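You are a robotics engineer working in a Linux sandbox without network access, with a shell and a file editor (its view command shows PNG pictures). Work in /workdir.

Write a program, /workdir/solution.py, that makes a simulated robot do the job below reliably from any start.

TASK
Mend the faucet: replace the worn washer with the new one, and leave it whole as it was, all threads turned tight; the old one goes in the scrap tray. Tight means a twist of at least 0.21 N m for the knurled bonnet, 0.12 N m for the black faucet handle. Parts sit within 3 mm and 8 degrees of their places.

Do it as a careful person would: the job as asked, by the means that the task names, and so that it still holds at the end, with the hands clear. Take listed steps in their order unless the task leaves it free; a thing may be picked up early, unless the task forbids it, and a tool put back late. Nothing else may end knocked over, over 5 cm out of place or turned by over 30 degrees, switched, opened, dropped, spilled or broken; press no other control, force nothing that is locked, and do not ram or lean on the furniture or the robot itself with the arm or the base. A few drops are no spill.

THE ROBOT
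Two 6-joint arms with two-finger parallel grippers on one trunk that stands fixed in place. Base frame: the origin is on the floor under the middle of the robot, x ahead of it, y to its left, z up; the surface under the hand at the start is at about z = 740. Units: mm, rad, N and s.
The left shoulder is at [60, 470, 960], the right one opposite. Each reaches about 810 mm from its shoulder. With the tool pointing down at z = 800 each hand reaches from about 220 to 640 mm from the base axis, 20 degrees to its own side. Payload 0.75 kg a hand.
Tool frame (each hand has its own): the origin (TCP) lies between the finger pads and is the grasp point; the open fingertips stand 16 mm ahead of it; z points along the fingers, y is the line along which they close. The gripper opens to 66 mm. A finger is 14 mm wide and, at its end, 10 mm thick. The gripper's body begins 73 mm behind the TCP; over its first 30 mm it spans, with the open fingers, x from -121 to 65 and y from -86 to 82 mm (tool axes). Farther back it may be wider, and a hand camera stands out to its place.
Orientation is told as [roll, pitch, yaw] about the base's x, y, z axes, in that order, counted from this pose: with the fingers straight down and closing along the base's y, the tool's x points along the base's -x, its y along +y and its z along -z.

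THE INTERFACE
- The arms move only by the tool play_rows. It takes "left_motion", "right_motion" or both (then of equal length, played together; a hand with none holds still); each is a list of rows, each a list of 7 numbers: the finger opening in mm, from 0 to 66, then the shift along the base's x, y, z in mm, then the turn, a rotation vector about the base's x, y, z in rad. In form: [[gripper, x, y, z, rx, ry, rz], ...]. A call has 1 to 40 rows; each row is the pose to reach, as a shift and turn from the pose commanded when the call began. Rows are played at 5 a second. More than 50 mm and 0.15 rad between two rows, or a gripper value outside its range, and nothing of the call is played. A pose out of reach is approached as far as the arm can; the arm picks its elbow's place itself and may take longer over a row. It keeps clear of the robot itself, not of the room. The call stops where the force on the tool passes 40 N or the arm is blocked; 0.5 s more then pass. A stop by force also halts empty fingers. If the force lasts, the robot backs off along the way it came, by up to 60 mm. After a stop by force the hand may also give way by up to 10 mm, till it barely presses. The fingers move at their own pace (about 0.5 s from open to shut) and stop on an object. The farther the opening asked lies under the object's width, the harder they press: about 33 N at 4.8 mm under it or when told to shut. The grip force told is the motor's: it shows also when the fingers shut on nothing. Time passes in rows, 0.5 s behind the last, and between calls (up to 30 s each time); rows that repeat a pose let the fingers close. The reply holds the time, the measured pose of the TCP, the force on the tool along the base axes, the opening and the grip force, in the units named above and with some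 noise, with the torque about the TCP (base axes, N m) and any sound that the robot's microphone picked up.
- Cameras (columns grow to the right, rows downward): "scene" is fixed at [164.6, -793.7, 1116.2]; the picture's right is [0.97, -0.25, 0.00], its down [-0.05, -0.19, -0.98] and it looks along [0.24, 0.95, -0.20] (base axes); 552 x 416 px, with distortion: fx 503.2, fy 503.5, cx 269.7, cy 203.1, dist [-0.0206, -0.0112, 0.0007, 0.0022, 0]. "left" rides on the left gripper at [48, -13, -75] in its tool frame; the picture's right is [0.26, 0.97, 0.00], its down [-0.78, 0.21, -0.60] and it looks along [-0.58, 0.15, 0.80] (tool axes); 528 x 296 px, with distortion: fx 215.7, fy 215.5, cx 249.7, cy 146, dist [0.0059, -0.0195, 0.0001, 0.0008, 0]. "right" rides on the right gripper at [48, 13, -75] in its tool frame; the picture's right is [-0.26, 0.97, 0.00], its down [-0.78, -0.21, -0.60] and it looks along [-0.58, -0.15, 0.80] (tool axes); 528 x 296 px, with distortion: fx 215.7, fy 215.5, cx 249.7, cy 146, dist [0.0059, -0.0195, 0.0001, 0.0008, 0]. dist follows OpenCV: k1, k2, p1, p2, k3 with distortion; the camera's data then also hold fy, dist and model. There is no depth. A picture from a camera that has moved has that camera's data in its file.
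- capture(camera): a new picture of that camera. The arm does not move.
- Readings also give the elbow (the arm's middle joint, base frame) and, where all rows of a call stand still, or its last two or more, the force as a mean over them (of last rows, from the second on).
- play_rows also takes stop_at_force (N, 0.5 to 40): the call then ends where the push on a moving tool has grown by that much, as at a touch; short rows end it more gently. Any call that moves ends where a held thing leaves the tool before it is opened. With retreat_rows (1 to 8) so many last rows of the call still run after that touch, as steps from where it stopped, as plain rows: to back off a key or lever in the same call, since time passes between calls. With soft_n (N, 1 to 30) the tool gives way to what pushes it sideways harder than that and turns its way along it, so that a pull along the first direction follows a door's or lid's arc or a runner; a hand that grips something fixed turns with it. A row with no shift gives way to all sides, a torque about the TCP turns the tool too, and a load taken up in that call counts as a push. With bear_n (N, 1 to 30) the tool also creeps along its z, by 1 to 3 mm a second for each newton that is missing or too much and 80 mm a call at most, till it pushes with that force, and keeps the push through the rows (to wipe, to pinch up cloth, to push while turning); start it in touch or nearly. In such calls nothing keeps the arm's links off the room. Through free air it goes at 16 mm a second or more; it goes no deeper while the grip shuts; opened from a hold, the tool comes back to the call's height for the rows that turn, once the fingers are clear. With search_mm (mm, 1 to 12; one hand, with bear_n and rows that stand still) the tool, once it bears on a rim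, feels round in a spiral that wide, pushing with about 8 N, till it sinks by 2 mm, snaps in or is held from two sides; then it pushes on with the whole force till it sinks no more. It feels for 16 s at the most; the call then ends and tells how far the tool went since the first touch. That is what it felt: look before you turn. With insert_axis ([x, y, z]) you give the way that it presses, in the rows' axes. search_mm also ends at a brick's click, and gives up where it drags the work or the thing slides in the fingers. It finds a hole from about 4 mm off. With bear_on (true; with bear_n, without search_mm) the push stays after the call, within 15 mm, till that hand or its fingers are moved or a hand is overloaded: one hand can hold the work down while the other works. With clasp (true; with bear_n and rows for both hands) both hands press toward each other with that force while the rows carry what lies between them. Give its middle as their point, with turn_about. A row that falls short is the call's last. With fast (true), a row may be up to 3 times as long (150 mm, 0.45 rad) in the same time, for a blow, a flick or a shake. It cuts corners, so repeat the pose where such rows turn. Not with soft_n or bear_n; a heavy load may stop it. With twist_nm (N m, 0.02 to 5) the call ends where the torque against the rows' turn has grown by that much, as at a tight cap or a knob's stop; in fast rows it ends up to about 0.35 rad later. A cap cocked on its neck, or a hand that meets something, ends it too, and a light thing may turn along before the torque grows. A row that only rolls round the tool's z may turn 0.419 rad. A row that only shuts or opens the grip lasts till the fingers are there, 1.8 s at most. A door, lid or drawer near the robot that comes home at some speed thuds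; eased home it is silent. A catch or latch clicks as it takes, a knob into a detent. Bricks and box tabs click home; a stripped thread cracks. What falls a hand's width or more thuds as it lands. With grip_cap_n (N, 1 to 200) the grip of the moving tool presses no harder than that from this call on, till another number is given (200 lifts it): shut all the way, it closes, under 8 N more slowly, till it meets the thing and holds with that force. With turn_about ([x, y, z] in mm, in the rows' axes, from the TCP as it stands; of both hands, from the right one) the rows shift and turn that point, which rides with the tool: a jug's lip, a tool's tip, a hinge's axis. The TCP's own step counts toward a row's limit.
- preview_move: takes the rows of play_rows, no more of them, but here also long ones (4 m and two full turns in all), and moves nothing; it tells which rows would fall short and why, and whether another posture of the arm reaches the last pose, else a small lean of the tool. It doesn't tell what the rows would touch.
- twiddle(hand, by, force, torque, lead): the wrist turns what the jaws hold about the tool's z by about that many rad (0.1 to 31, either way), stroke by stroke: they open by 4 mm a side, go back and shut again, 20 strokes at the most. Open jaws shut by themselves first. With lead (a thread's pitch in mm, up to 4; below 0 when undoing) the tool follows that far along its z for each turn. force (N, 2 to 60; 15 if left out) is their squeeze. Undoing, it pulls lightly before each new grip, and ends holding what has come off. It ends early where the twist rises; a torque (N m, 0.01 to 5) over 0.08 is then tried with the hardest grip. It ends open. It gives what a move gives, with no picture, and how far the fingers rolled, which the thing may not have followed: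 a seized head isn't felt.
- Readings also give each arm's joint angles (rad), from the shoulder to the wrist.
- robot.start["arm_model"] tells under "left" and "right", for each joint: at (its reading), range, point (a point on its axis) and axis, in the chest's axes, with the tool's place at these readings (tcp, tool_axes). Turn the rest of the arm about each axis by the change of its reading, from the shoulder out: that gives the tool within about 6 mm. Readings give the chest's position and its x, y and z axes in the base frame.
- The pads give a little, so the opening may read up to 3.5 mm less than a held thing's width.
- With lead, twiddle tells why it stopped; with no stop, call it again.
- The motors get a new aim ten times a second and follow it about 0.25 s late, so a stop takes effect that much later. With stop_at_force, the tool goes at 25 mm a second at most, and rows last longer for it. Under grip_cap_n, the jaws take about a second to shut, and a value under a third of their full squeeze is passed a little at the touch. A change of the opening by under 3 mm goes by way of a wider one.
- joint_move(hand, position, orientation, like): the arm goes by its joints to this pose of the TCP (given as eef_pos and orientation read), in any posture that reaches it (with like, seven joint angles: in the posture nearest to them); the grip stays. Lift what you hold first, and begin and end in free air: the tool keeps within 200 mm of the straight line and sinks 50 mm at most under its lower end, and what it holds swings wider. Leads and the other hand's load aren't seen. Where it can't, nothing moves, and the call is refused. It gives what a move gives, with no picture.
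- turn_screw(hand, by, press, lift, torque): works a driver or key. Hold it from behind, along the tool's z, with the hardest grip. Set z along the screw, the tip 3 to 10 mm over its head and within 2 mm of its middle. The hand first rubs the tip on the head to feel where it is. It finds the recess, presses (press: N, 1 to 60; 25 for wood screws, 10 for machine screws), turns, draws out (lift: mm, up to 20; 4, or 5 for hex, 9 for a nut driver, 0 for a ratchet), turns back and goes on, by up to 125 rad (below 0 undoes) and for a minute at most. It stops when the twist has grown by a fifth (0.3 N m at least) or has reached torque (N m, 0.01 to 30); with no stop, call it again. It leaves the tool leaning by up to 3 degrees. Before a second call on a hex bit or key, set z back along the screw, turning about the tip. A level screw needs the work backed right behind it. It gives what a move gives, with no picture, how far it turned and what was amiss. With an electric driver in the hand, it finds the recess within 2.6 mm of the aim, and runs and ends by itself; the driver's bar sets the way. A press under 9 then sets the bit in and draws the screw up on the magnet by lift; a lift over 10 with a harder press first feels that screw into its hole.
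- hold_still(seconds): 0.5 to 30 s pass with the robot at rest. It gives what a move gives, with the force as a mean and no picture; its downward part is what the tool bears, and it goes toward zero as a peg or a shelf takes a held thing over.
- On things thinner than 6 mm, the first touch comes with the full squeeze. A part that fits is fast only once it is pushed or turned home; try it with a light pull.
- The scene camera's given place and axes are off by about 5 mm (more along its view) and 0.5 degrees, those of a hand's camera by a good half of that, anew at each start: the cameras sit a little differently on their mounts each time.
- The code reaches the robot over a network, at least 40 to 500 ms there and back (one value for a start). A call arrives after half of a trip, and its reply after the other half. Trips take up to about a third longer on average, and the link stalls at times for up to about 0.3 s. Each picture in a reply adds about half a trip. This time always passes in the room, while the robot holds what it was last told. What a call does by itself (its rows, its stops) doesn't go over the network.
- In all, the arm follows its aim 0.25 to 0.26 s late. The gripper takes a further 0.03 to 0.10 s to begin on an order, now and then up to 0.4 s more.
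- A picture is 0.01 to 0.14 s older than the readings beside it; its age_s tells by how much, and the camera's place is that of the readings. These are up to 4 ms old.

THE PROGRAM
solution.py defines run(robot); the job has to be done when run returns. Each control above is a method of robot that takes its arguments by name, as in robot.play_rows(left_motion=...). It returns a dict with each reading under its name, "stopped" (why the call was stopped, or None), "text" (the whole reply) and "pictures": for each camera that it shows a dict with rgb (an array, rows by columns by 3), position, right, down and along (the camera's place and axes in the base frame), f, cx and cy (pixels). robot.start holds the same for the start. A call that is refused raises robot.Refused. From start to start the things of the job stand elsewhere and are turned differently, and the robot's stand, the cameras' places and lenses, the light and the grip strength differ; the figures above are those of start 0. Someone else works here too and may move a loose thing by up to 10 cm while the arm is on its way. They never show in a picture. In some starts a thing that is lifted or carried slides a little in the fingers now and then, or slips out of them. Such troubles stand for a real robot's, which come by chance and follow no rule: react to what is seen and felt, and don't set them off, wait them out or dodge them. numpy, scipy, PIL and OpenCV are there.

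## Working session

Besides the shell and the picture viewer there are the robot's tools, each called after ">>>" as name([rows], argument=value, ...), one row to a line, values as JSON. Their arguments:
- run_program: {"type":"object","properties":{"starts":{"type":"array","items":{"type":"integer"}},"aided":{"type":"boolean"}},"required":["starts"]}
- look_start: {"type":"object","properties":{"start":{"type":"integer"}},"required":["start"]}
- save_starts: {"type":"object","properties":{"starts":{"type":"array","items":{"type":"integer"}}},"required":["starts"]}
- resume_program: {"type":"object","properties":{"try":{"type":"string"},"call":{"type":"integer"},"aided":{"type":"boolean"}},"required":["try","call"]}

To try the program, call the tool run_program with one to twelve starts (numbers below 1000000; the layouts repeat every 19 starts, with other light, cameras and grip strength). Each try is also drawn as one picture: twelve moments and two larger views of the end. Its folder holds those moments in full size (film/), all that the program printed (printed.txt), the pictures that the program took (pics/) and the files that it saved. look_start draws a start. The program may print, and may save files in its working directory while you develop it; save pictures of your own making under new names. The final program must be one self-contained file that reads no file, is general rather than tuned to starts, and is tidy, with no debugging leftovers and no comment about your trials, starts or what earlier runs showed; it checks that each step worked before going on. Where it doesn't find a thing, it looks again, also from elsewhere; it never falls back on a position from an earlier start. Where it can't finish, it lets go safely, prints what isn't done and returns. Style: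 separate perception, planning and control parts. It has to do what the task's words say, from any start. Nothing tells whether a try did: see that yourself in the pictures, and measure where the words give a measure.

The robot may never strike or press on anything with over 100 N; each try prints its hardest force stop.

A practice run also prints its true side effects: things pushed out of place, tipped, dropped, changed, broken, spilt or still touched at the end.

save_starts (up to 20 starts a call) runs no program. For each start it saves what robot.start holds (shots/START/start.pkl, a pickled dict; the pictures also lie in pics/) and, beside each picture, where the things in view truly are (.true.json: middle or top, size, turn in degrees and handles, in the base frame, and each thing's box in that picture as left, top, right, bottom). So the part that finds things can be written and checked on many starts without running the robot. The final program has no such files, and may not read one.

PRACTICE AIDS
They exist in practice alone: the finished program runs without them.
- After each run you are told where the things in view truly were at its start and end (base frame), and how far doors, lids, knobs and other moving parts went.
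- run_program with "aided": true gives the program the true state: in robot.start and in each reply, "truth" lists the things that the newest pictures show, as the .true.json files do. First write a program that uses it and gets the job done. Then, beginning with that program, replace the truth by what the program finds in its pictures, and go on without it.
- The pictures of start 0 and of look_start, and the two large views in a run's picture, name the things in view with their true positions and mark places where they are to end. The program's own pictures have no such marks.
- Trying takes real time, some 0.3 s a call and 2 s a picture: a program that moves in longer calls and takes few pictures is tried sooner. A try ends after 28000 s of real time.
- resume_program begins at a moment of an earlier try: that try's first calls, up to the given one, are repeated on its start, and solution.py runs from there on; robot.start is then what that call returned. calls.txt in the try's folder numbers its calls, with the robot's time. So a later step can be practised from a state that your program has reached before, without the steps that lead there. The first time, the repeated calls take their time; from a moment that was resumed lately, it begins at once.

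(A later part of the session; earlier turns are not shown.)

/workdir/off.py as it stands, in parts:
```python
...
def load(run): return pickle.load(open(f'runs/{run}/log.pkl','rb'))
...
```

```bash
cd /workdir; ls; wc -l src/*.py; cat src/10_geometry.py
```

```text
ba0.py
build.py
common.py
devbase.py
edge0.py
fit0.py
fits.pkl
fric.py
kin0.py
lib.py
mont.py
off.py
pics
runs
shots
solution.py
src
start0
t1.py
v
views0.pkl
views1.pkl
  182 src/10_geometry.py
  134 src/20_shapes.py
   39 src/25_parts.py
  285 src/30_vision.py
  640 total
"""Mend a beer faucet: take off handle and bonnet, change the washer, screw all tight again.

The arms' readings are several degrees off and their joints stick, so the program first
calibrates a hand against the faucet's known shape, then does every grasp and insertion
from fresh pictures, with a servo that learns each joint's dead band.

Parts of the file: geometry, shapes, perception, control, planning, the job.
Units: mm, rad, N and s, in the base frame unless something else is said.
"""
import cv2
import numpy as np
from scipy.spatial import ConvexHull

# =====================================================================================
# Geometry
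# =====================================================================================

X, Y, Z = np.eye(3)
TOOL_DOWN = np.diag([-1.0, 1.0, -1.0])  # the tool's axes at roll = pitch = yaw = 0


class Trouble(Exception):
    """A step has not worked."""


def unit(vector):
    return vector / (np.linalg.norm(vector, axis=-1, keepdims=True) + 1e-12)


def length(vector):
    return float(np.linalg.norm(vector))


def turn(vector):
    """The rotation matrix of a rotation vector."""
    return cv2.Rodrigues(np.asarray(vector, float))[0]


def turn_vector(matrix):
    """The rotation vector of a rotation matrix."""
    sine = 0.5 * np.array([matrix[2, 1] - matrix[1, 2], matrix[0, 2] - matrix[2, 0], matrix[1, 0] - matrix[0, 1]])
    angle = np.arctan2(length(sine), 0.5 * (np.trace(matrix) - 1))
    return unit(sine) * angle if angle < 3 else cv2.Rodrigues(matrix)[0].ravel()


def wrap(angle):
    return (angle + np.pi) % (2 * np.pi) - np.pi


class Pose:
    """A place p and the axes R (as columns) of one frame in another."""

    def __init__(self, p=(0, 0, 0), R=np.eye(3)):
        self.p = np.array(p, float)
        self.R = np.array(R, float)

    def __matmul__(self, other):
        return Pose(self.p + self.R @ other.p, self.R @ other.R)

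    def inverse(self):
        return Pose(-self.R.T @ self.p, self.R.T)

    def out(self, points):
        """Points of this frame, told in the outer one."""
        return np.asarray(points, float) @ self.R.T + self.p

    def into(self, points):
        """Points of the outer frame, told in this one."""
        return (np.asarray(points, float) - self.p) @ self.R

    def shifted(self, shift):
        return Pose(self.p + shift, self.R)

    def nudged(self, step):
        """Shifted by step[:3] and turned about its own origin by step[3:], in the outer axes."""
        return Pose(self.p + step[:3], turn(step[3:]) @ self.R)

    def step_to(self, other):
        return np.r_[other.p - self.p, turn_vector(other.R @ self.R.T)]

    @property
    def tilt(self):
        """The angle between its z and the outer z."""
        return float(np.arccos(np.clip(self.R[2, 2], -1, 1)))

    @property
    def yaw(self):
        return float(np.arctan2(self.R[1, 0], self.R[0, 0]))


def upright(place, yaw=0.0):
    return Pose(place, turn(yaw * Z))


def tool_pose(place, yaw=0.0, lean=0.0):
    """The tool pointing down, its camera looking toward yaw; lean swings the fingers that way too."""
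    return Pose(place, turn(yaw * Z) @ turn(-lean * Y) @ TOOL_DOWN)


class Arm:
    """An arm's chain of six joints, with the errors of its readings as far as they are known."""

    JOINTS = [0, 1, 3, 4, 5, 6]  # the readings hold a seventh joint that does not move
    OFFSET_SPREAD = [0.015, 0.015, 0.02, 0.05, 0.05, 0.06]
    MOUNT_SPREAD = [3.0, 3.0, 3.0, 0.006, 0.006, 0.006]

    def __init__(self, model, chest, camera):
        self.points = chest.out(np.array(model["point"])[self.JOINTS])
        self.axes = unit(np.array(model["axis"])[self.JOINTS] @ chest.R.T)
        self.home = np.array(model["at"])[self.JOINTS]
        self.limits = np.array(model["range"])[self.JOINTS]
        self.tool = chest @ Pose(model["tcp"], nearest_rotation(np.array(model["tool_axes"]).T))
        self.shoulder, elbow, wrist = self.points[[1, 2, 4]]
        self.upper, self.fore = length(elbow - self.shoulder), length(wrist - elbow)
        self.wrist = self.tool.into(wrist)
        self.told_mount = self.tool.inverse() @ camera
        self.errors = np.zeros(12)  # six joint offsets, then the camera's shift and turn on the tool
        self.spread = np.r_[self.OFFSET_SPREAD, self.MOUNT_SPREAD]

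    @property
    def mount(self):
        return self.told_mount.nudged(self.errors[6:])

    def chain(self, angles):
        """The tool's pose at these joint angles, and its shift and turn per radian of each joint."""
        R, shift = np.eye(3), np.zeros(3)
        axes, points = np.empty((6, 3)), np.empty((6, 3))
        for k, (axis, point, angle) in enumerate(zip(self.axes, self.points, angles - self.home)):
            axes[k], points[k] = R @ axis, R @ point + shift
            R = R @ turn(axis * angle)
            shift = points[k] - R @ point
        tool = Pose(shift, R) @ self.tool
        return tool, np.c_[np.cross(axes, tool.p - points), axes].T

    def solve(self, pose, seed):
        """The joint angles next to seed at which the chain ends in pose; None if there are none."""
        angles = np.array(seed, float)
        for _ in range(40):
            tool, rates = self.chain(angles)
            miss = tool.step_to(pose)
            if length(miss[:3]) < 0.01 and length(miss[3:]) < 1e-4:
                return angles
            step = np.linalg.solve(rates, miss)
            angles += step * min(1.0, 0.3 / np.abs(step).max())
        return None

    def true_pose(self, angles):
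        return self.chain(angles + self.errors[:6])[0]

    def stretch(self, pose):
        """How far the wrist is from the shoulder with the tool at pose, less the most that it can be."""
        return length(pose.out(self.wrist) - self.shoulder) - self.upper - self.fore

    def angles_for(self, pose, seed=None):
        """The readings at which the tool truly is at pose, elbow up; None where it does not reach."""
        if self.stretch(pose) > -1.0:
            return None
        angles = self.solve(pose, self.seed(pose) if seed is None else seed + self.errors[:6])
        if angles is None:
            return None
        angles -= self.errors[:6]
        inside = np.all((angles > self.limits[:, 0] + 0.05) & (angles < self.limits[:, 1] - 0.05))
        return angles if inside and angles[4] > 0.2 else None

    def bearing(self, place):
        """The direction from the shoulder to a place, seen from above."""
        return float(np.arctan2(*(place - self.shoulder)[1::-1]))

    def seed(self, pose):
        """Rough joint angles for a pose: the home posture, swung round to it."""
        swing = wrap(self.bearing(pose.out(self.wrist)) - self.bearing(self.points[4]))
        roll = wrap(Pose(R=pose.R @ TOOL_DOWN).yaw - Pose(R=self.tool.R @ TOOL_DOWN).yaw - swing)
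        angles = self.home + [swing * np.sign(self.axes[0, 2]), 0, 0, 0, -0.4, roll * np.sign(self.axes[5, 2])]
        angles[5] = wrap(angles[5])
        return angles


def nearest_rotation(matrix):
    left, _, right = np.linalg.svd(matrix)
    return left @ right
```

```bash
cd /workdir; cat src/20_shapes.py src/25_parts.py; cat build.py off.py devbase.py
```

```text
# =====================================================================================
# Shapes
# =====================================================================================
# A solid can hide points from an eye and give its outline as points, tangents and outward
# directions. Its "look" tells how the outline shows: DARK or BRIGHT against what lies
# behind it, EITHER, or None where the solid only hides other things.

DARK, BRIGHT, EITHER = 1, -1, 0
SKIN = 0.3  # a solid hides only what lies this far behind its surface


def spaced(start, end, step):
    count = max(1, int(round(length(end - start) / step)))
    return start + ((np.arange(count) + 0.5) / count)[:, None] * (end - start)


def gathered(pieces):
    """Join (points, tangents, outward) pieces, in which a single direction stands for all points."""
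    if not pieces:
        return np.zeros((3, 0, 3))
    return [np.concatenate([np.broadcast_to(piece[k], piece[0].shape) for piece in pieces]) for k in range(3)]


class Hull:
    """The convex hull of some corners."""

    def __init__(self, corners, look=None):
        self.corners, self.look = np.array(corners, float), look
        self.middle = self.corners.mean(0)
        hull = ConvexHull(self.corners)
        self.planes = hull.equations
        self.edges = [(*np.sort(np.delete(hull.simplices[face], k)), face, other)
                      for face, others in enumerate(hull.neighbors)
                      for k, other in enumerate(others)
                      if face < other and self.planes[face, :3] @ self.planes[other, :3] < 0.9999]
        self.edges.sort()

    def hides(self, eye, points):
        start = self.planes[:, :3] @ eye + self.planes[:, 3] + SKIN
        rate = (points - eye) @ self.planes[:, :3].T + 1e-12
        cross = -start / rate
        return np.where(rate < 0, cross, 0).max(1, initial=0) < np.where(rate > 0, cross, 1).min(1, initial=1)

    def outline(self, eye, step):
        facing = self.planes[:, :3] @ eye + self.planes[:, 3] > 0
        return gathered([(spaced(self.corners[a], self.corners[b], step), unit(self.corners[b] - self.corners[a]),
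                          self.planes[face, :3] + self.planes[other, :3])
                         for a, b, face, other in self.edges if facing[face] != facing[other]])

    def surface(self, step):
        return np.concatenate([self.corners] + [spaced(self.corners[a], self.corners[b], step)
                                                for a, b, _, _ in self.edges])


def box(low, high, look=None):
    return Hull([(x, y, z) for x in (low[0], high[0]) for y in (low[1], high[1]) for z in (low[2], high[2])], look)


class Lathe:
    """A convex turned shape: (radius, height) pairs along the z of a frame.

    The outline of an end that is joined to another solid is left out.
    """

    def __init__(self, profile, look=None, frame=Pose(), joined=()):
        self.profile, self.look, self.frame, self.joined = np.array(profile, float), look, frame, joined
        self.middle = frame.out(self.profile[:, 1].mean() * Z)
        slopes = np.diff(self.profile, axis=0)
        self.normals = unit(np.r_[[(0, -1)], np.c_[slopes[:, 1], -slopes[:, 0]], [(0, 1)]])

    def hides(self, eye, points):
        eye = self.frame.into(eye)
        ray = self.frame.into(points) - eye + 1e-9
        hidden = np.zeros(len(ray), bool)
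        bottom, top = self.profile[0, 1] + SKIN, self.profile[-1, 1] - SKIN
        for (r0, h0), (r1, h1) in zip(self.profile[:-1], self.profile[1:]):
            ends = np.clip((np.array([[max(h0, bottom)], [min(h1, top)]]) - eye[2]) / ray[:, 2], 0, 1)
            near, far = ends.min(0), ends.max(0)
            flare = (r1 - r0) / (h1 - h0)
            radius = r0 - SKIN + flare * (eye[2] - h0)
            a = ray[:, 0] ** 2 + ray[:, 1] ** 2 - (flare * ray[:, 2]) ** 2 + 1e-12
            b = ray[:, :2] @ eye[:2] - radius * flare * ray[:, 2]
            along = np.array([near, far, np.clip(-b / a, near, far)])
            hidden |= (far > near) & ((a * along ** 2 + 2 * b * along).min(0) + eye[:2] @ eye[:2] < radius ** 2)
        return hidden

    def outline(self, eye, step):
        eye = self.frame.into(eye)
        bearing, pieces = np.arctan2(eye[1], eye[0]), []
        for k, (radius, height) in enumerate(self.profile):
            if k in self.joined:
                continue
            radial = circle(radius, step)
            points = radius * radial + height * Z
            below, above = [normal[0] * radial + normal[1] * Z for normal in self.normals[k:k + 2]]
            edge = (((eye - points) * below).sum(1) > 0) != (((eye - points) * above).sum(1) > 0)
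            pieces.append((points[edge], np.cross(Z, radial[edge]), (below + above)[edge]))
        for (r0, h0), (r1, h1), normal in zip(self.profile[:-1], self.profile[1:], self.normals[1:]):
            cosine = (r0 - (eye[2] - h0) * normal[1] / normal[0]) / (length(eye[:2]) + 1e-9)
            for side in (-1, 1) if abs(cosine) < 1 else ():
                radial = turn((bearing + side * np.arccos(cosine)) * Z)[:, 0]
                start, end = r0 * radial + h0 * Z, r1 * radial + h1 * Z
                pieces.append((spaced(start, end, step), unit(end - start), normal[0] * radial + normal[1] * Z))
        points, tangents, outward = gathered(pieces)
        return self.frame.out(points), tangents @ self.frame.R.T, outward @ self.frame.R.T

    def surface(self, step):
        rings = np.concatenate([self.profile] + [spaced(a, b, step) for a, b in zip(self.profile, self.profile[1:])])
        return self.frame.out(np.concatenate([radius * circle(radius, step) + height * Z for radius, height in rings]))


def circle(radius, step):
    angles = np.linspace(0, 2 * np.pi, max(8, int(2 * np.pi * radius / step)), endpoint=False)
    return np.c_[np.cos(angles), np.sin(angles), np.zeros_like(angles)]


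class Rim:
    """A circle on a level face, such as a hole's mouth; look is that of its inside."""

    def __init__(self, radius, middle, look, facing=1):
        self.radius, self.middle, self.look, self.facing = radius, np.array(middle, float), look, facing

    def hides(self, eye, points):
        return np.zeros(len(points), bool)

    def outline(self, eye, step):
        radial = circle(self.radius, step)
        seen = (eye[2] - self.middle[2]) * self.facing > 0
        return gathered([(self.middle + self.radius * radial, np.cross(Z, radial), radial)] if seen else [])

    def surface(self, step):
        return np.zeros((0, 3))


D = dict(px0=0, px1=100, pw=50, pz=4, ux0=59, ux1=70, uw=30, uz=119, bz=85, br=12, cr=16, cx0=35.6, cx1=47.6, fr=24.1,
         sr=10.8, sx=106.5, bonr=15, stemr=4, ferr=11.3, fz=18.5, hr0=10.4, hr1=14, hz1=65, hr2=10.2, hz2=74, bx0=-15,
         scx0=10, scx1=90, scy=40, scr=4, scz=5, hole=6, bonz=20, bonz0=104, hz0=140, neck=11,
         tx0=-1.2, tx1=8.0, tz=13.0, ix0=-6.5, ix1=18.5, ox1=17.5, oy=10.0)


def build(D):
    g = type("G", (), D)
    along_x = Pose((0, 0, g.bz), turn(np.pi / 2 * Y))
    stand = [box((g.px0, -g.pw, 0), (g.px1, g.pw, g.pz), DARK), box((g.ux0, -g.uw, g.pz - 1), (g.ux1, g.uw, g.uz), DARK),
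             *[Rim(g.scr, (x, y, g.scz), BRIGHT) for x in (g.scx0, g.scx1) for y in (-g.scy, g.scy)],
             Lathe([(g.br, g.bx0), (g.br, g.cx0)], EITHER, along_x, joined=(0, 1)),
             Lathe([(g.cr, g.cx0), (g.cr, g.cx1)], EITHER, along_x, joined=(1,)),
             Lathe([(g.cr - 1, g.cx1), (g.fr, g.ux0 - 2), (g.fr, g.ux0)], EITHER, along_x, joined=(0,)),
             Lathe([(g.sr, g.ux1), (g.sr, g.sx)], EITHER, along_x, joined=(0,)),
             Hull([(x, y, z) for y in (-7, 7) for x, z in [(-47, 40), (-33, 36), (-36, 78), (-15, 90), (-15, 72)]]),
             Lathe([(g.neck, g.bz), (g.neck, g.bonz0 + 1)]),
             Lathe([(g.stemr, g.bonz0), (g.stemr, g.hz0 + 10)], EITHER, joined=(0,))]
    at = Pose((0, 0, g.bonz0))
    bonnet = [Lathe([(g.bonr, 0), (g.bonr, g.bonz - 1.5), (g.bonr - 1.5, g.bonz)], EITHER, at),
              Rim(g.hole, (0, 0, g.bonz0 + g.bonz), EITHER)]
    at = Pose((0, 0, g.hz0))
    handle = [Lathe([(g.ferr, 0), (g.ferr, g.fz)], EITHER, at),
              Lathe([(g.hr0, g.fz), (g.hr1, g.hz1), (g.hr2, g.hz2)], DARK, at)]

    def finger(side):
        tip = [(g.tx0, 0, g.tz), (g.tx1, 0, g.tz)]
        waist = [(g.ix0, 0, -20), (g.ix1, 0, -20), (g.ox1, g.oy, -20), (-3, 8, -20)]
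        root = [(-13, 0, -55), (30, 0, -50), (26, 18, -48), (-8, 18, -55)]
        drum = [(x, y, z) for y in (0, 50) for x, z in [(30, -50), (35, -55), (38, -63), (-15, -72), (30, -72), (-13, -55)]]
        flip = [1, side, 1]
        return [Hull(np.array(tip + waist) * flip, DARK), Hull(np.array(waist + root) * flip), Hull(np.array(drum) * flip)]

    return stand, bonnet, handle, {1: finger(1), -1: finger(-1)}


STAND, BONNET_ON, HANDLE_ON, FINGERS = build(D)
TABLE_Z = 740.0

import sys,glob
src=''.join(open(f).read() for f in sorted(glob.glob('/workdir/src/*.py')))
open('/workdir/lib.py','w').write(src)
for extra in sys.argv[1:]: src+='\n\n'+open(extra).read()
open('/workdir/solution.py','w').write(src)
import pickle, json, numpy as np, cv2, time, os
from PIL import Image
import lib
from lib import *
np.set_printoptions(linewidth=200,suppress=True,precision=2)
def rd_pose(d,h):
    r,p,y=d[h+'_orientation']; return Pose(d[h+'_eef_pos'],turn(y*Z)@turn(p*Y)@turn(r*X)@TOOL_DOWN)
def mk_arm(s,h): return Arm(s['arm_model'][h],Pose(s['chest position'],np.array(s['chest axes']).T),picture_pose(s['pictures'][h]))
def load(run): return pickle.load(open(f'runs/{run}/log.pkl','rb'))
def shots_of(log,h,arm,bodies=()):
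    out=[];last=None
    for i,(n,kw,d) in enumerate(log):
        if 'left_eef_pos' in d: last=d
        if h in d['pictures']:
            q=arm.solve(rd_pose(last,h),np.array(last[h+'_joint angles'])[Arm.JOINTS])
            s=Shot(d['pictures'][h],bodies,arm,q,last[h+'_gripper_width']); s.i=i; s.truth={t['name']:t for t in d.get('truth') or []}; s.opening=last[h+'_gripper_width']; s.pic=d['pictures'][h]; out.append(s)
    return out
def draw(shot,bodies=None,sc=2,crop=None,label=None,gamma=.7):
    im=cv2.resize((255*shot.rgb**gamma).astype(np.uint8),None,fx=sc,fy=sc,interpolation=cv2.INTER_CUBIC)
    for b in (shot.bodies if bodies is None else bodies):
        if not any(s.look is not None for s in b.solids): continue
        P,n,l=shot.outline(b); u=shot.pixels(shot.relation(b).out(P))
        for p in u[shot.inside(u)]: cv2.circle(im,tuple(int(x) for x in ((p+.5)*sc-.5).round()),1,(0,255,0),-1)
    if crop: im=np.ascontiguousarray(im[crop[1]*sc:crop[3]*sc,crop[0]*sc:crop[2]*sc])
    cv2.putText(im,str(label if label is not None else getattr(shot,'i','')),(3,14),0,.5,(255,255,0))
    return im
def sheet(ims,cols=3,out='v/m.png'):
    h=max(i.shape[0] for i in ims); w=max(i.shape[1] for i in ims); W=np.zeros((h*((len(ims)+cols-1)//cols),w*cols,3),np.uint8)
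    for k,i in enumerate(ims): W[h*(k//cols):h*(k//cols)+i.shape[0],w*(k%cols):w*(k%cols)+i.shape[1]]=i
    Image.fromarray(W).save(out)
import numpy as np, pickle, time, os
from scipy.spatial.transform import Rotation as Rot
R0=np.diag([-1.,1.,-1.])
def tool_R(o): return Rot.from_euler('xyz',o).as_matrix()@R0
class Log:
    def __init__(s,robot):
        s.r=robot; s.log=[]; s.last=robot.start; s.start=robot.start; s.add('start',{},robot.start)
    def add(s,name,kw,rep):
        d={k:v for k,v in rep.items() if k!='pictures'}
        d['pictures']={c:dict(p) for c,p in rep.get('pictures',{}).items()}
        s.log.append((name,kw,d))
    def __getattr__(s,name):
        def f(**kw):
            t=time.time()
            rep=getattr(s.r,name)(**kw); s.add(name,kw,rep)
            if 'left_eef_pos' in rep: s.last=rep
            print('--',len(s.log)-1,name,{k:v for k,v in kw.items() if 'motion' not in k},'t=',rep.get('time_s'),'stopped=',rep.get('stopped'),'pics',list(rep.get('pictures',{})),'real %.1f'%(time.time()-t))
            return rep
        return f
    def save(s): pickle.dump(s.log,open('log.pkl','wb'))
def pose(r,h): return np.array(r.last[h+'_eef_pos']),tool_R(r.last[h+'_orientation'])
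def goto(r,h,p,o,g=66,step=30,astep=0.14,hold=2,**kw):
    p0,Rm=pose(r,h); R=tool_R(o) if np.ndim(o)==1 else o
    d=np.array(p)-p0; w=Rot.from_matrix(R@Rm.T).as_rotvec()
    n=int(max(1,np.ceil(np.linalg.norm(d)/step),np.ceil(np.linalg.norm(w)/astep)))
    rows=[[g]+list(map(float,d*k/n))+list(map(float,w*k/n)) for k in range(1,n+1)]
    rows+= [rows[-1]]*hold
    rep=r.play_rows(**{h+'_motion':rows},**kw)
    print('   want',np.round(p,1),'got',rep[h+'_eef_pos'],rep[h+'_orientation'],'F',rep[h+'_wrist_force'],rep[h+'_torque'],'w',rep[h+'_gripper_width'],rep[h+'_finger_force'],'q',rep[h+'_joint angles'])
    return rep
```

```bash
cd /workdir; cat src/30_vision.py t1.py
```

```text
# =====================================================================================
# Perception: fitting shapes to pictures
# =====================================================================================

SAMPLE_PX = 3.0  # spacing of the outline points in a picture
EDGE_NOISE_PX = 0.9
RANDOM = np.random.default_rng(0)


class Body:
    """A thing at rest, in the room or (held) in the tool's frame, with its pose and how well that is known."""

    def __init__(self, solids, pose, spread=(0, 0, 0, 0, 0, 0), held=False):
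        self.solids, self.guess, self.held = solids, pose, held
        self.spread = np.maximum(np.array(spread, float), 1e-6)
        self.errors = np.zeros(6)

    @property
    def pose(self):
        return self.guess.nudged(self.errors)


def picture_pose(picture):
    axes = np.array([picture["right"], picture["down"], picture["along"]], float).T
    return Pose(picture["position"], nearest_rotation(axes))


class Shot:
    """A picture and the bodies that it may show; errors is the camera's own slack in it."""

    HAND_SLACK = [0.3, 0.3, 0.3, 0.0015, 0.0015, 0.0015]
    FIXED_SLACK = [5.0, 5.0, 5.0, 0.009, 0.009, 0.009]

    def __init__(self, picture, bodies, arm=None, angles=None, opening=None):
        self.rgb = np.asarray(picture["rgb"], np.float32) / 255
        self.smooth = cv2.GaussianBlur(self.rgb, (0, 0), 0.7)
        self.size = np.array(self.rgb.shape[1::-1])
        self.focus = np.array([picture["f"], picture.get("fy", picture["f"])])
        self.middle = np.array([picture["cx"], picture["cy"]])
        self.distortion = np.array(picture.get("dist", np.zeros(5)), float)
        self.told = picture_pose(picture)
        self.arm, self.angles = arm, angles
        self.fingers = [Body(FINGERS[side], Pose(side * opening / 2 * Y), held=True) for side in (-1, 1)] if arm else []
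        self.bodies = list(bodies) + self.fingers
        self.errors, self.spread = np.zeros(6), np.array(self.HAND_SLACK if arm else self.FIXED_SLACK)
        self.matches = {}

    @property
    def camera(self):
        if self.arm is None:
            return self.told.nudged(self.errors)
        return (self.arm.true_pose(self.angles) @ self.arm.mount).nudged(self.errors)

    def relation(self, body):
        """A body's pose in the camera's frame."""
        return (self.arm.mount if body.held else self.camera).inverse() @ body.pose

    def pixels(self, points):
        """Where points of the camera's frame show; those far out of view land far outside the picture."""
        flat = points[..., :2] / np.maximum(points[..., 2:], 1e-3)
        x, y = np.clip(flat[..., 0], -1.6, 1.6), np.clip(flat[..., 1], -1.6, 1.6)
        k1, k2, p1, p2, k3 = self.distortion
        square = np.minimum(x * x + y * y, 2.6)
        bulge = square * (k1 + square * (k2 + square * k3))
        flat = flat + np.stack([x * bulge + 2 * p1 * x * y + p2 * (square + 2 * x * x),
                                y * bulge + 2 * p2 * x * y + p1 * (square + 2 * y * y)], -1)
        return flat * self.focus + self.middle

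    def inside(self, pixels, margin=2):
        return np.all((pixels >= margin) & (pixels <= self.size - 1 - margin), -1)

    def hidden(self, points, bodies=None, dark_only=False):
        """Which points of the camera's frame lie behind one of the bodies."""
        hidden = np.zeros(len(points), bool)
        for body in self.bodies if bodies is None else bodies:
            relation = self.relation(body)
            eye, local = relation.into(np.zeros(3)), relation.into(points)
            for solid in body.solids:
                if not dark_only or solid.look == DARK or body in self.fingers:
                    hidden |= solid.hides(eye, local)
        return hidden

    def outline(self, body, among=None):
        """The visible outline of a body: points in its frame, outward normals in the picture, and looks."""
        relation = self.relation(body)
        eye = relation.into(np.zeros(3))
        shown = [solid for solid in body.solids if solid.look is not None]
        pieces = [solid.outline(eye, SAMPLE_PX * length(eye - solid.middle) / self.focus[0]) for solid in shown]
        points, tangents, outward = gathered(pieces)
        looks = np.concatenate([np.full(len(piece[0]), solid.look) for piece, solid in zip(pieces, shown)])
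        seen, tangents, outward = relation.out(points), tangents @ relation.R.T, outward @ relation.R.T
        across = unit(np.cross(seen, tangents))
        across *= np.sign((across * outward).sum(1, keepdims=True))
        along = self.pixels(seen + 0.1 * tangents) - self.pixels(seen)
        normals = unit(along[:, ::-1] * [1, -1])
        normals *= np.sign(((self.pixels(seen + 0.1 * across) - self.pixels(seen)) * normals).sum(1, keepdims=True))
        beside = across * 2.0 * seen[:, 2:] / self.focus[0]
        others = [other for other in (self.bodies if among is None else among) if other is not body]
        good = (seen[:, 2] > 5) & ~self.hidden(seen, [body] + others)
        good &= ~self.hidden(0.98 * (seen + beside), others) & ~self.hidden(0.98 * (seen - beside), others)
        good &= (looks != DARK) | ~self.hidden(5 * (seen + beside), [body] + others, dark_only=True)
        return points[good], normals[good], looks[good]

    def match(self, body, reach):
        """Seek the picture's edge within reach pixels of each outline point."""
        points, normals, looks = self.outline(body)
        pixels = self.pixels(self.relation(body).out(points))
        keep = self.inside(pixels, 3)
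        points, normals, looks, pixels = points[keep], normals[keep], looks[keep], pixels[keep]
        if not len(points):
            self.matches[body] = Matches(points, pixels, normals, np.zeros(0))
            return
        steps = np.arange(-reach - 1, reach + 1.01, 0.5)
        line = pixels[:, None] + steps[:, None] * normals[:, None]
        tangents = normals[:, None, ::-1] * [1, -1]
        profile = sum(sample(self.smooth, line + shift * tangents) for shift in (-1, 0, 1)) / 3
        slope, steps = profile[:, 2:] - profile[:, :-2], steps[1:-1]
        strength = np.where(looks[:, None] == EITHER, np.linalg.norm(slope, axis=2),
                            looks[:, None] * slope.sum(2) / np.sqrt(3))
        contrast = strength / (profile[:, 1:-1].mean(2) + 0.04)
        peak = (strength[:, 1:-1] >= strength[:, :-2]) & (strength[:, 1:-1] > strength[:, 2:])
        merit = peak * np.minimum(contrast[:, 1:-1], 0.6) * np.exp(-0.5 * (steps[1:-1] / (0.8 * reach)) ** 2)
        rows, best = np.arange(len(points)), merit.argmax(1) + 1
        before, at, after = (strength[rows, best + k] for k in (-1, 0, 1))
        offset = steps[best] + 0.25 * np.clip((before - after) / np.minimum(before - 2 * at + after, -1e-9), -2, 2)
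        weights = np.clip((contrast[rows, best] - 0.04) / 0.15, 0, 1) * (merit.max(1) > 0)
        self.matches[body] = Matches(points, pixels + offset[:, None] * normals, normals, weights)

    def rates(self, body, points):
        """Where a body's points show, and how they move in the picture with each estimate's errors."""
        camera = self.arm.mount if body.held else self.camera
        places = body.pose.out(points)
        seen = camera.into(places)
        pixels = self.pixels(seen)
        per_mm = np.stack([self.pixels(seen + 0.01 * axis) - pixels for axis in camera.R], -1) / 0.01

        def about(pivot):
            return np.concatenate([per_mm, np.cross((places - pivot)[:, None], per_mm)], -1)

        rates, by_camera = {body: about(body.pose.p)}, -about(camera.p)
        if body.held:
            rates[self.arm] = np.concatenate([np.zeros_like(by_camera), by_camera], -1)
            return pixels, rates
        rates[self] = by_camera
        if self.arm:
            tool, by_joint = self.arm.chain(self.angles + self.arm.errors[:6])
            rates[self.arm] = np.concatenate([-about(tool.p) @ by_joint, by_camera @ np.kron(np.eye(2), tool.R)], -1)
        return pixels, rates

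    def misses(self, body):
        matches = self.matches[body]
        return ((self.pixels(self.relation(body).out(matches.points)) - matches.pixels) * matches.normals).sum(1)

    def support(self, body):
        """How many of a body's outline points lie on an edge, and how many there are."""
        weights = self.matches[body].weights
        return float((weights * (np.abs(self.misses(body)) < 1.0)).sum()), len(weights)

    def finger_mask(self, margin=3):
        mask = np.zeros(self.size[::-1], np.uint8)
        for finger in self.fingers:
            for solid in finger.solids:
                corners = self.relation(finger).out(solid.surface(5.0))
                pixels = np.clip(self.pixels(corners[corners[:, 2] > 2]), -4000, 4000)
                cv2.fillConvexPoly(mask, cv2.convexHull(pixels.round().astype(np.int32)), 1)
        return cv2.dilate(mask, np.ones((2 * margin + 1,) * 2, np.uint8)) > 0

    def gradients(self, blur):
        """The picture's relative brightness gradient, capped in strength and blank on the fingers."""
        level = cv2.GaussianBlur(np.log(self.smooth.mean(2) + 0.04), (0, 0), blur)
        field = np.stack(np.gradient(level)[::-1], -1)
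        cap = 0.2 / blur
        field /= np.maximum(np.linalg.norm(field, axis=-1, keepdims=True), cap)
        return field * ~self.finger_mask()[..., None]


class Matches:
    def __init__(self, points, pixels, normals, weights):
        self.points, self.pixels, self.normals, self.weights = points, pixels, normals, weights


def sample(image, pixels):
    """The image's values at a two-dimensional array of pixel places."""
    pixels = np.asarray(pixels, np.float32)
    return np.concatenate([cv2.remap(image, part[..., 0], part[..., 1], cv2.INTER_LINEAR)
                           for part in np.array_split(pixels, len(pixels) // 30000 + 1)])


def edge_scores(field, pixels, normals, looks):
    """How well each trial's outline points (trials x points x 2) lie on fitting edges, from -1 to 1."""
    across = (sample(field, pixels) * normals).sum(-1)
    return np.where(looks == EITHER, 0.6 * (np.abs(across) - 0.2), looks * across).mean(-1)


class Fit:
    """A least-squares estimate of bodies' poses, and perhaps of an arm's errors, from the edges in shots."""

    def __init__(self, free):
        self.free, self.shots, self.sought = list(free), [], {}

    def slices(self):
        ends = np.cumsum([len(item.errors) for item in self.free + self.shots])
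        return {item: slice(end - len(item.errors), end) for item, end in zip(self.free + self.shots, ends)}, ends[-1]

    def jacobian(self, shot, body, points):
        slices, count = self.slices()
        pixels, rates = shot.rates(body, points)
        jacobian = np.zeros((len(points), 2, count))
        for item in rates.keys() & slices.keys():
            jacobian[:, :, slices[item]] = rates[item]
        return pixels, jacobian

    def equations(self, tolerance):
        items = self.free + self.shots
        stiffness = np.concatenate([item.spread for item in items]) ** -2.0
        matrix, pull = np.diag(stiffness), -stiffness * np.concatenate([item.errors for item in items])
        for shot in self.shots:
            for body, matches in shot.matches.items():
                if body in self.sought[shot] and len(matches.points):
                    pixels, jacobian = self.jacobian(shot, body, matches.points)
                    misses = ((pixels - matches.pixels) * matches.normals).sum(1)
                    rows = np.einsum("ni,nij->nj", matches.normals, jacobian)
                    weights = matches.weights / (1 + (misses / tolerance) ** 2) / EDGE_NOISE_PX ** 2
                    matrix += rows.T @ (rows * weights[:, None])
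                    pull -= rows.T @ (misses * weights)
        return matrix, pull

    def apply(self, step):
        for item, part in self.slices()[0].items():
            item.errors = item.errors + step[part]

    def refine(self, shots, reaches=(4, 3, 2, 2)):
        for reach in reaches:
            for shot in shots:
                for body in self.sought[shot]:
                    shot.match(body, reach)
            for _ in range(2):
                self.apply(np.linalg.solve(*self.equations(0.3 * reach)))

    def snap(self, shot, body, trials=20000):
        """Jump to the likely estimate under which a body's outline lies best on a shot's edges."""
        among = [other for other in shot.bodies if other not in shot.fingers]
        points, normals, looks = (part[::2] for part in shot.outline(body, among))
        pixels, jacobian = self.jacobian(shot, body, points)
        keep = shot.inside(pixels, -40)
        if keep.sum() < 6:
            return
        pixels, jacobian, normals, looks = pixels[keep], jacobian[keep], normals[keep], looks[keep]
        root = np.linalg.cholesky(np.linalg.inv(self.equations(1.0)[0]))
        left, sizes, right = np.linalg.svd((jacobian @ root).reshape(-1, len(root)), full_matrices=False)
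        modes = (left[:, :6] * sizes[:6]).T.astype(np.float32)
        spreads = sizes[:6] / np.sqrt(len(pixels))
        if spreads[0] < 1.0:
            return

        def scores(draws, blur):
            trial = pixels.astype(np.float32) + (draws.astype(np.float32) @ modes).reshape(len(draws), -1, 2)
            return edge_scores(shot.gradients(blur), trial, normals, looks) - 0.002 * (draws ** 2).sum(1)

        draws = 1.4 * RANDOM.standard_normal((int(min(trials, 300 * spreads[0] * spreads[1] + 300)), 6))
        for blur, jitter in ((2.5, 2.0), (1.6, 1.2), (1.2, 0.6)):
            draws = np.repeat(draws[np.argsort(-scores(draws, blur))[:40]], 60, axis=0)
            draws += RANDOM.standard_normal(draws.shape) * np.minimum(jitter / (spreads + 1e-9), 0.5)
        self.apply(root @ right[:6].T @ draws[scores(draws, 1.2).argmax()])

    def add(self, shot, bodies, snap=True):
        """Take in a shot, in which these bodies are sought; the first one leads the search."""
        self.shots.append(shot)
        self.sought[shot] = list(bodies)
        for body in bodies:
            shot.matches.pop(body, None)
        if snap:
            self.snap(shot, bodies[0])
        self.refine([shot])

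    def support(self, body):
        """The share of a body's outline that lies on edges, over all shots."""
        counts = np.array([shot.support(body) for shot in self.shots if body in self.sought[shot]]).sum(0)
        return counts[0] / max(counts[1], 10)

    def doubt(self, item):
        """The standard deviations of an item's errors."""
        return np.sqrt(np.diag(np.linalg.inv(self.equations(1.0)[0])))[self.slices()[0][item]]


from off import *
fits=[]
for run,F in (('003_start2',(410,-50)),('003_start10',(440,-70))):
    log=load(run); arm=mk_arm(log[0][2],'right')
    faucet=Body(STAND+BONNET_ON+HANDLE_ON,upright((*F,740)),(15,15,2,0,0,.1))
    S=shots_of(log,'right',arm,[faucet])[1:40]
    fit=Fit([arm,faucet]); t=time.time()
    for k,s in enumerate(S):
        fit.add(s,[faucet]+s.fingers)
        if k<5 or k%6==0: print(s.i,np.round(s.support(faucet)),np.round(s.support(s.fingers[0])),faucet.pose.p,np.degrees(arm.errors[:6]),arm.errors[6:9],round(time.time()-t,1))
    fit.refine(S,(2,2)); print(faucet.pose.p,np.degrees(faucet.pose.yaw),np.degrees(arm.errors[:6]),arm.errors[6:9],np.degrees(arm.errors[9:]),fit.support(faucet))
    print('slack',np.std([s.errors for s in S],0)*[1,1,1,57,57,57])
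    fits.append((fit,faucet,arm,S))
pickle.dump(fits,open('fits.pkl','wb'))
sheet([draw(s,sc=2,crop=(140,0,400,296)) for s in S[1:40:7]],3)
```

View /workdir/v/m.png

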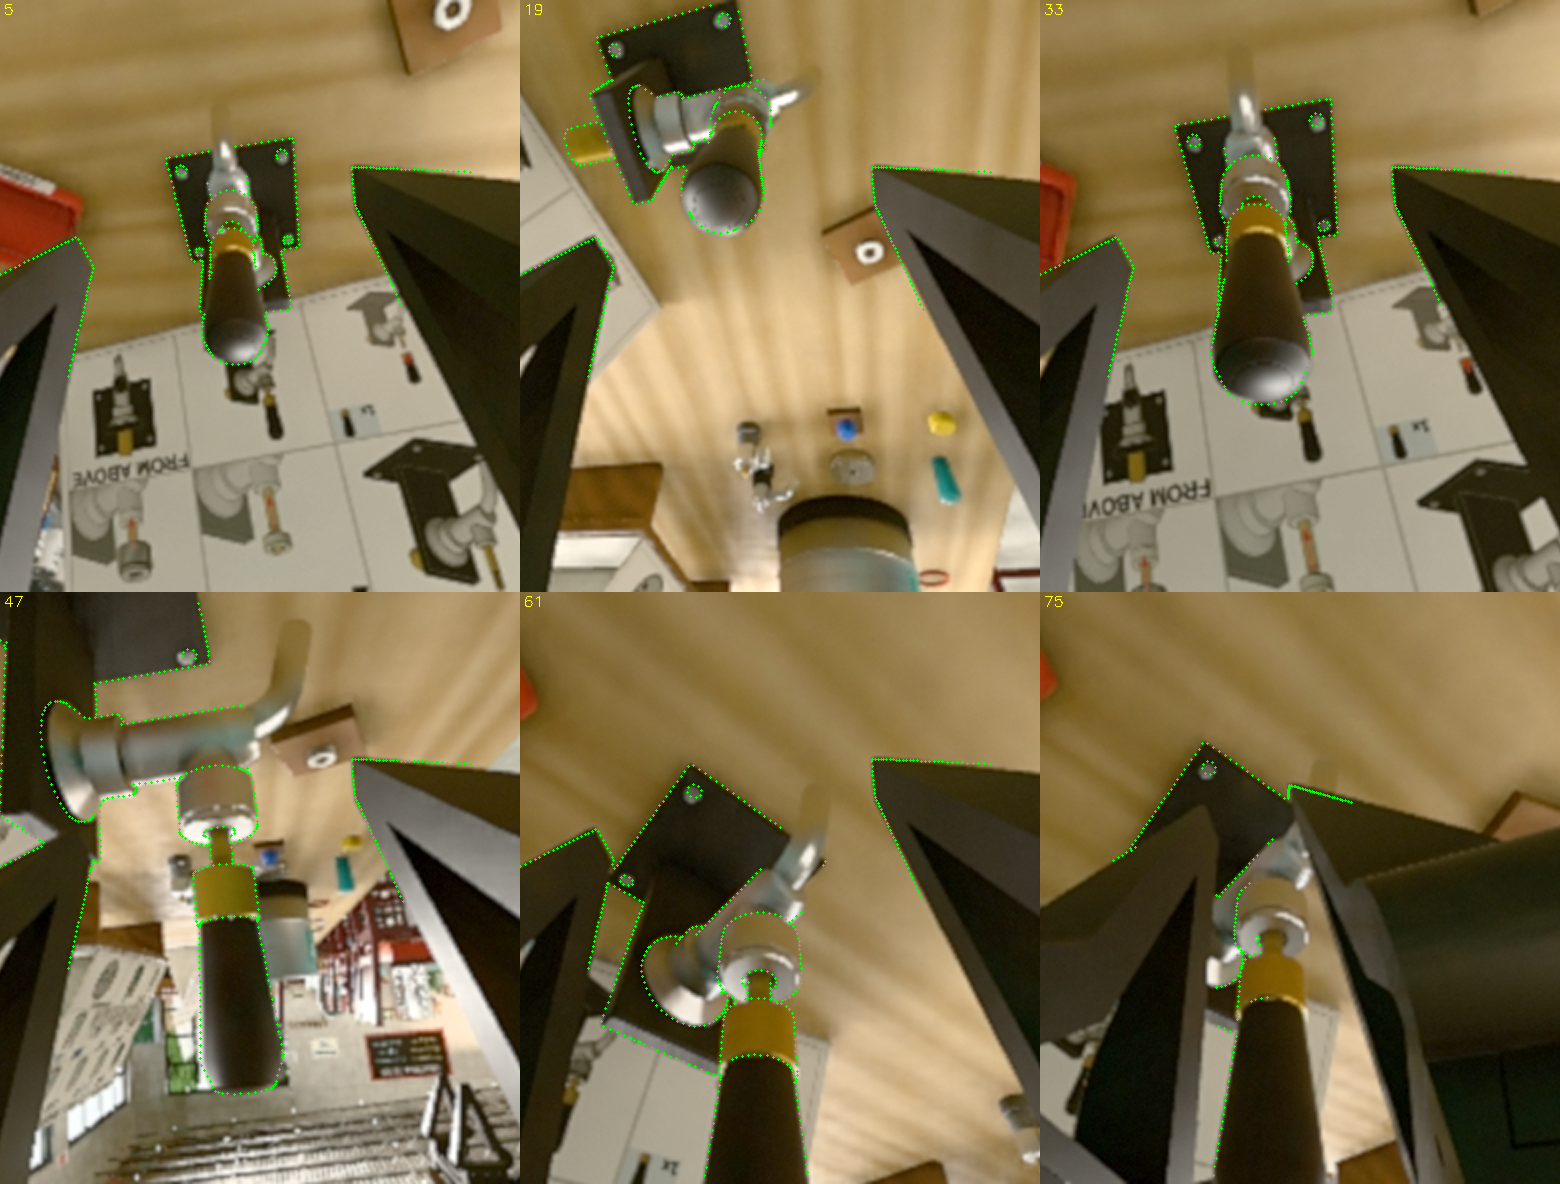

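View /workdir/start0/pics/000_scene.png

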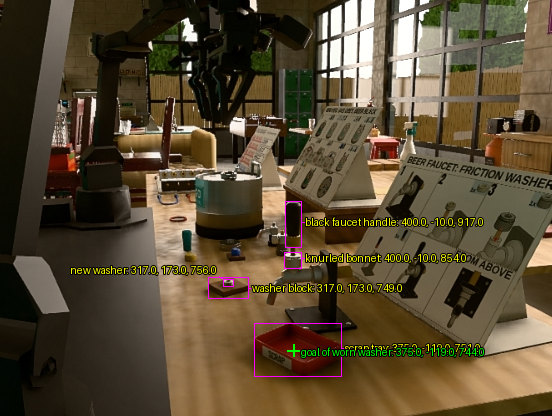

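```bash
cd /workdir; python -c "
import json
for t in json.load(open('shots/0/pics/000_scene.true.json')): print(t)
" 2>/dev/null || (ls shots/0 shots/0/pics; cat shots/0/pics/*scene*true* | head -c 3000)
```

```text
time_s
things
```

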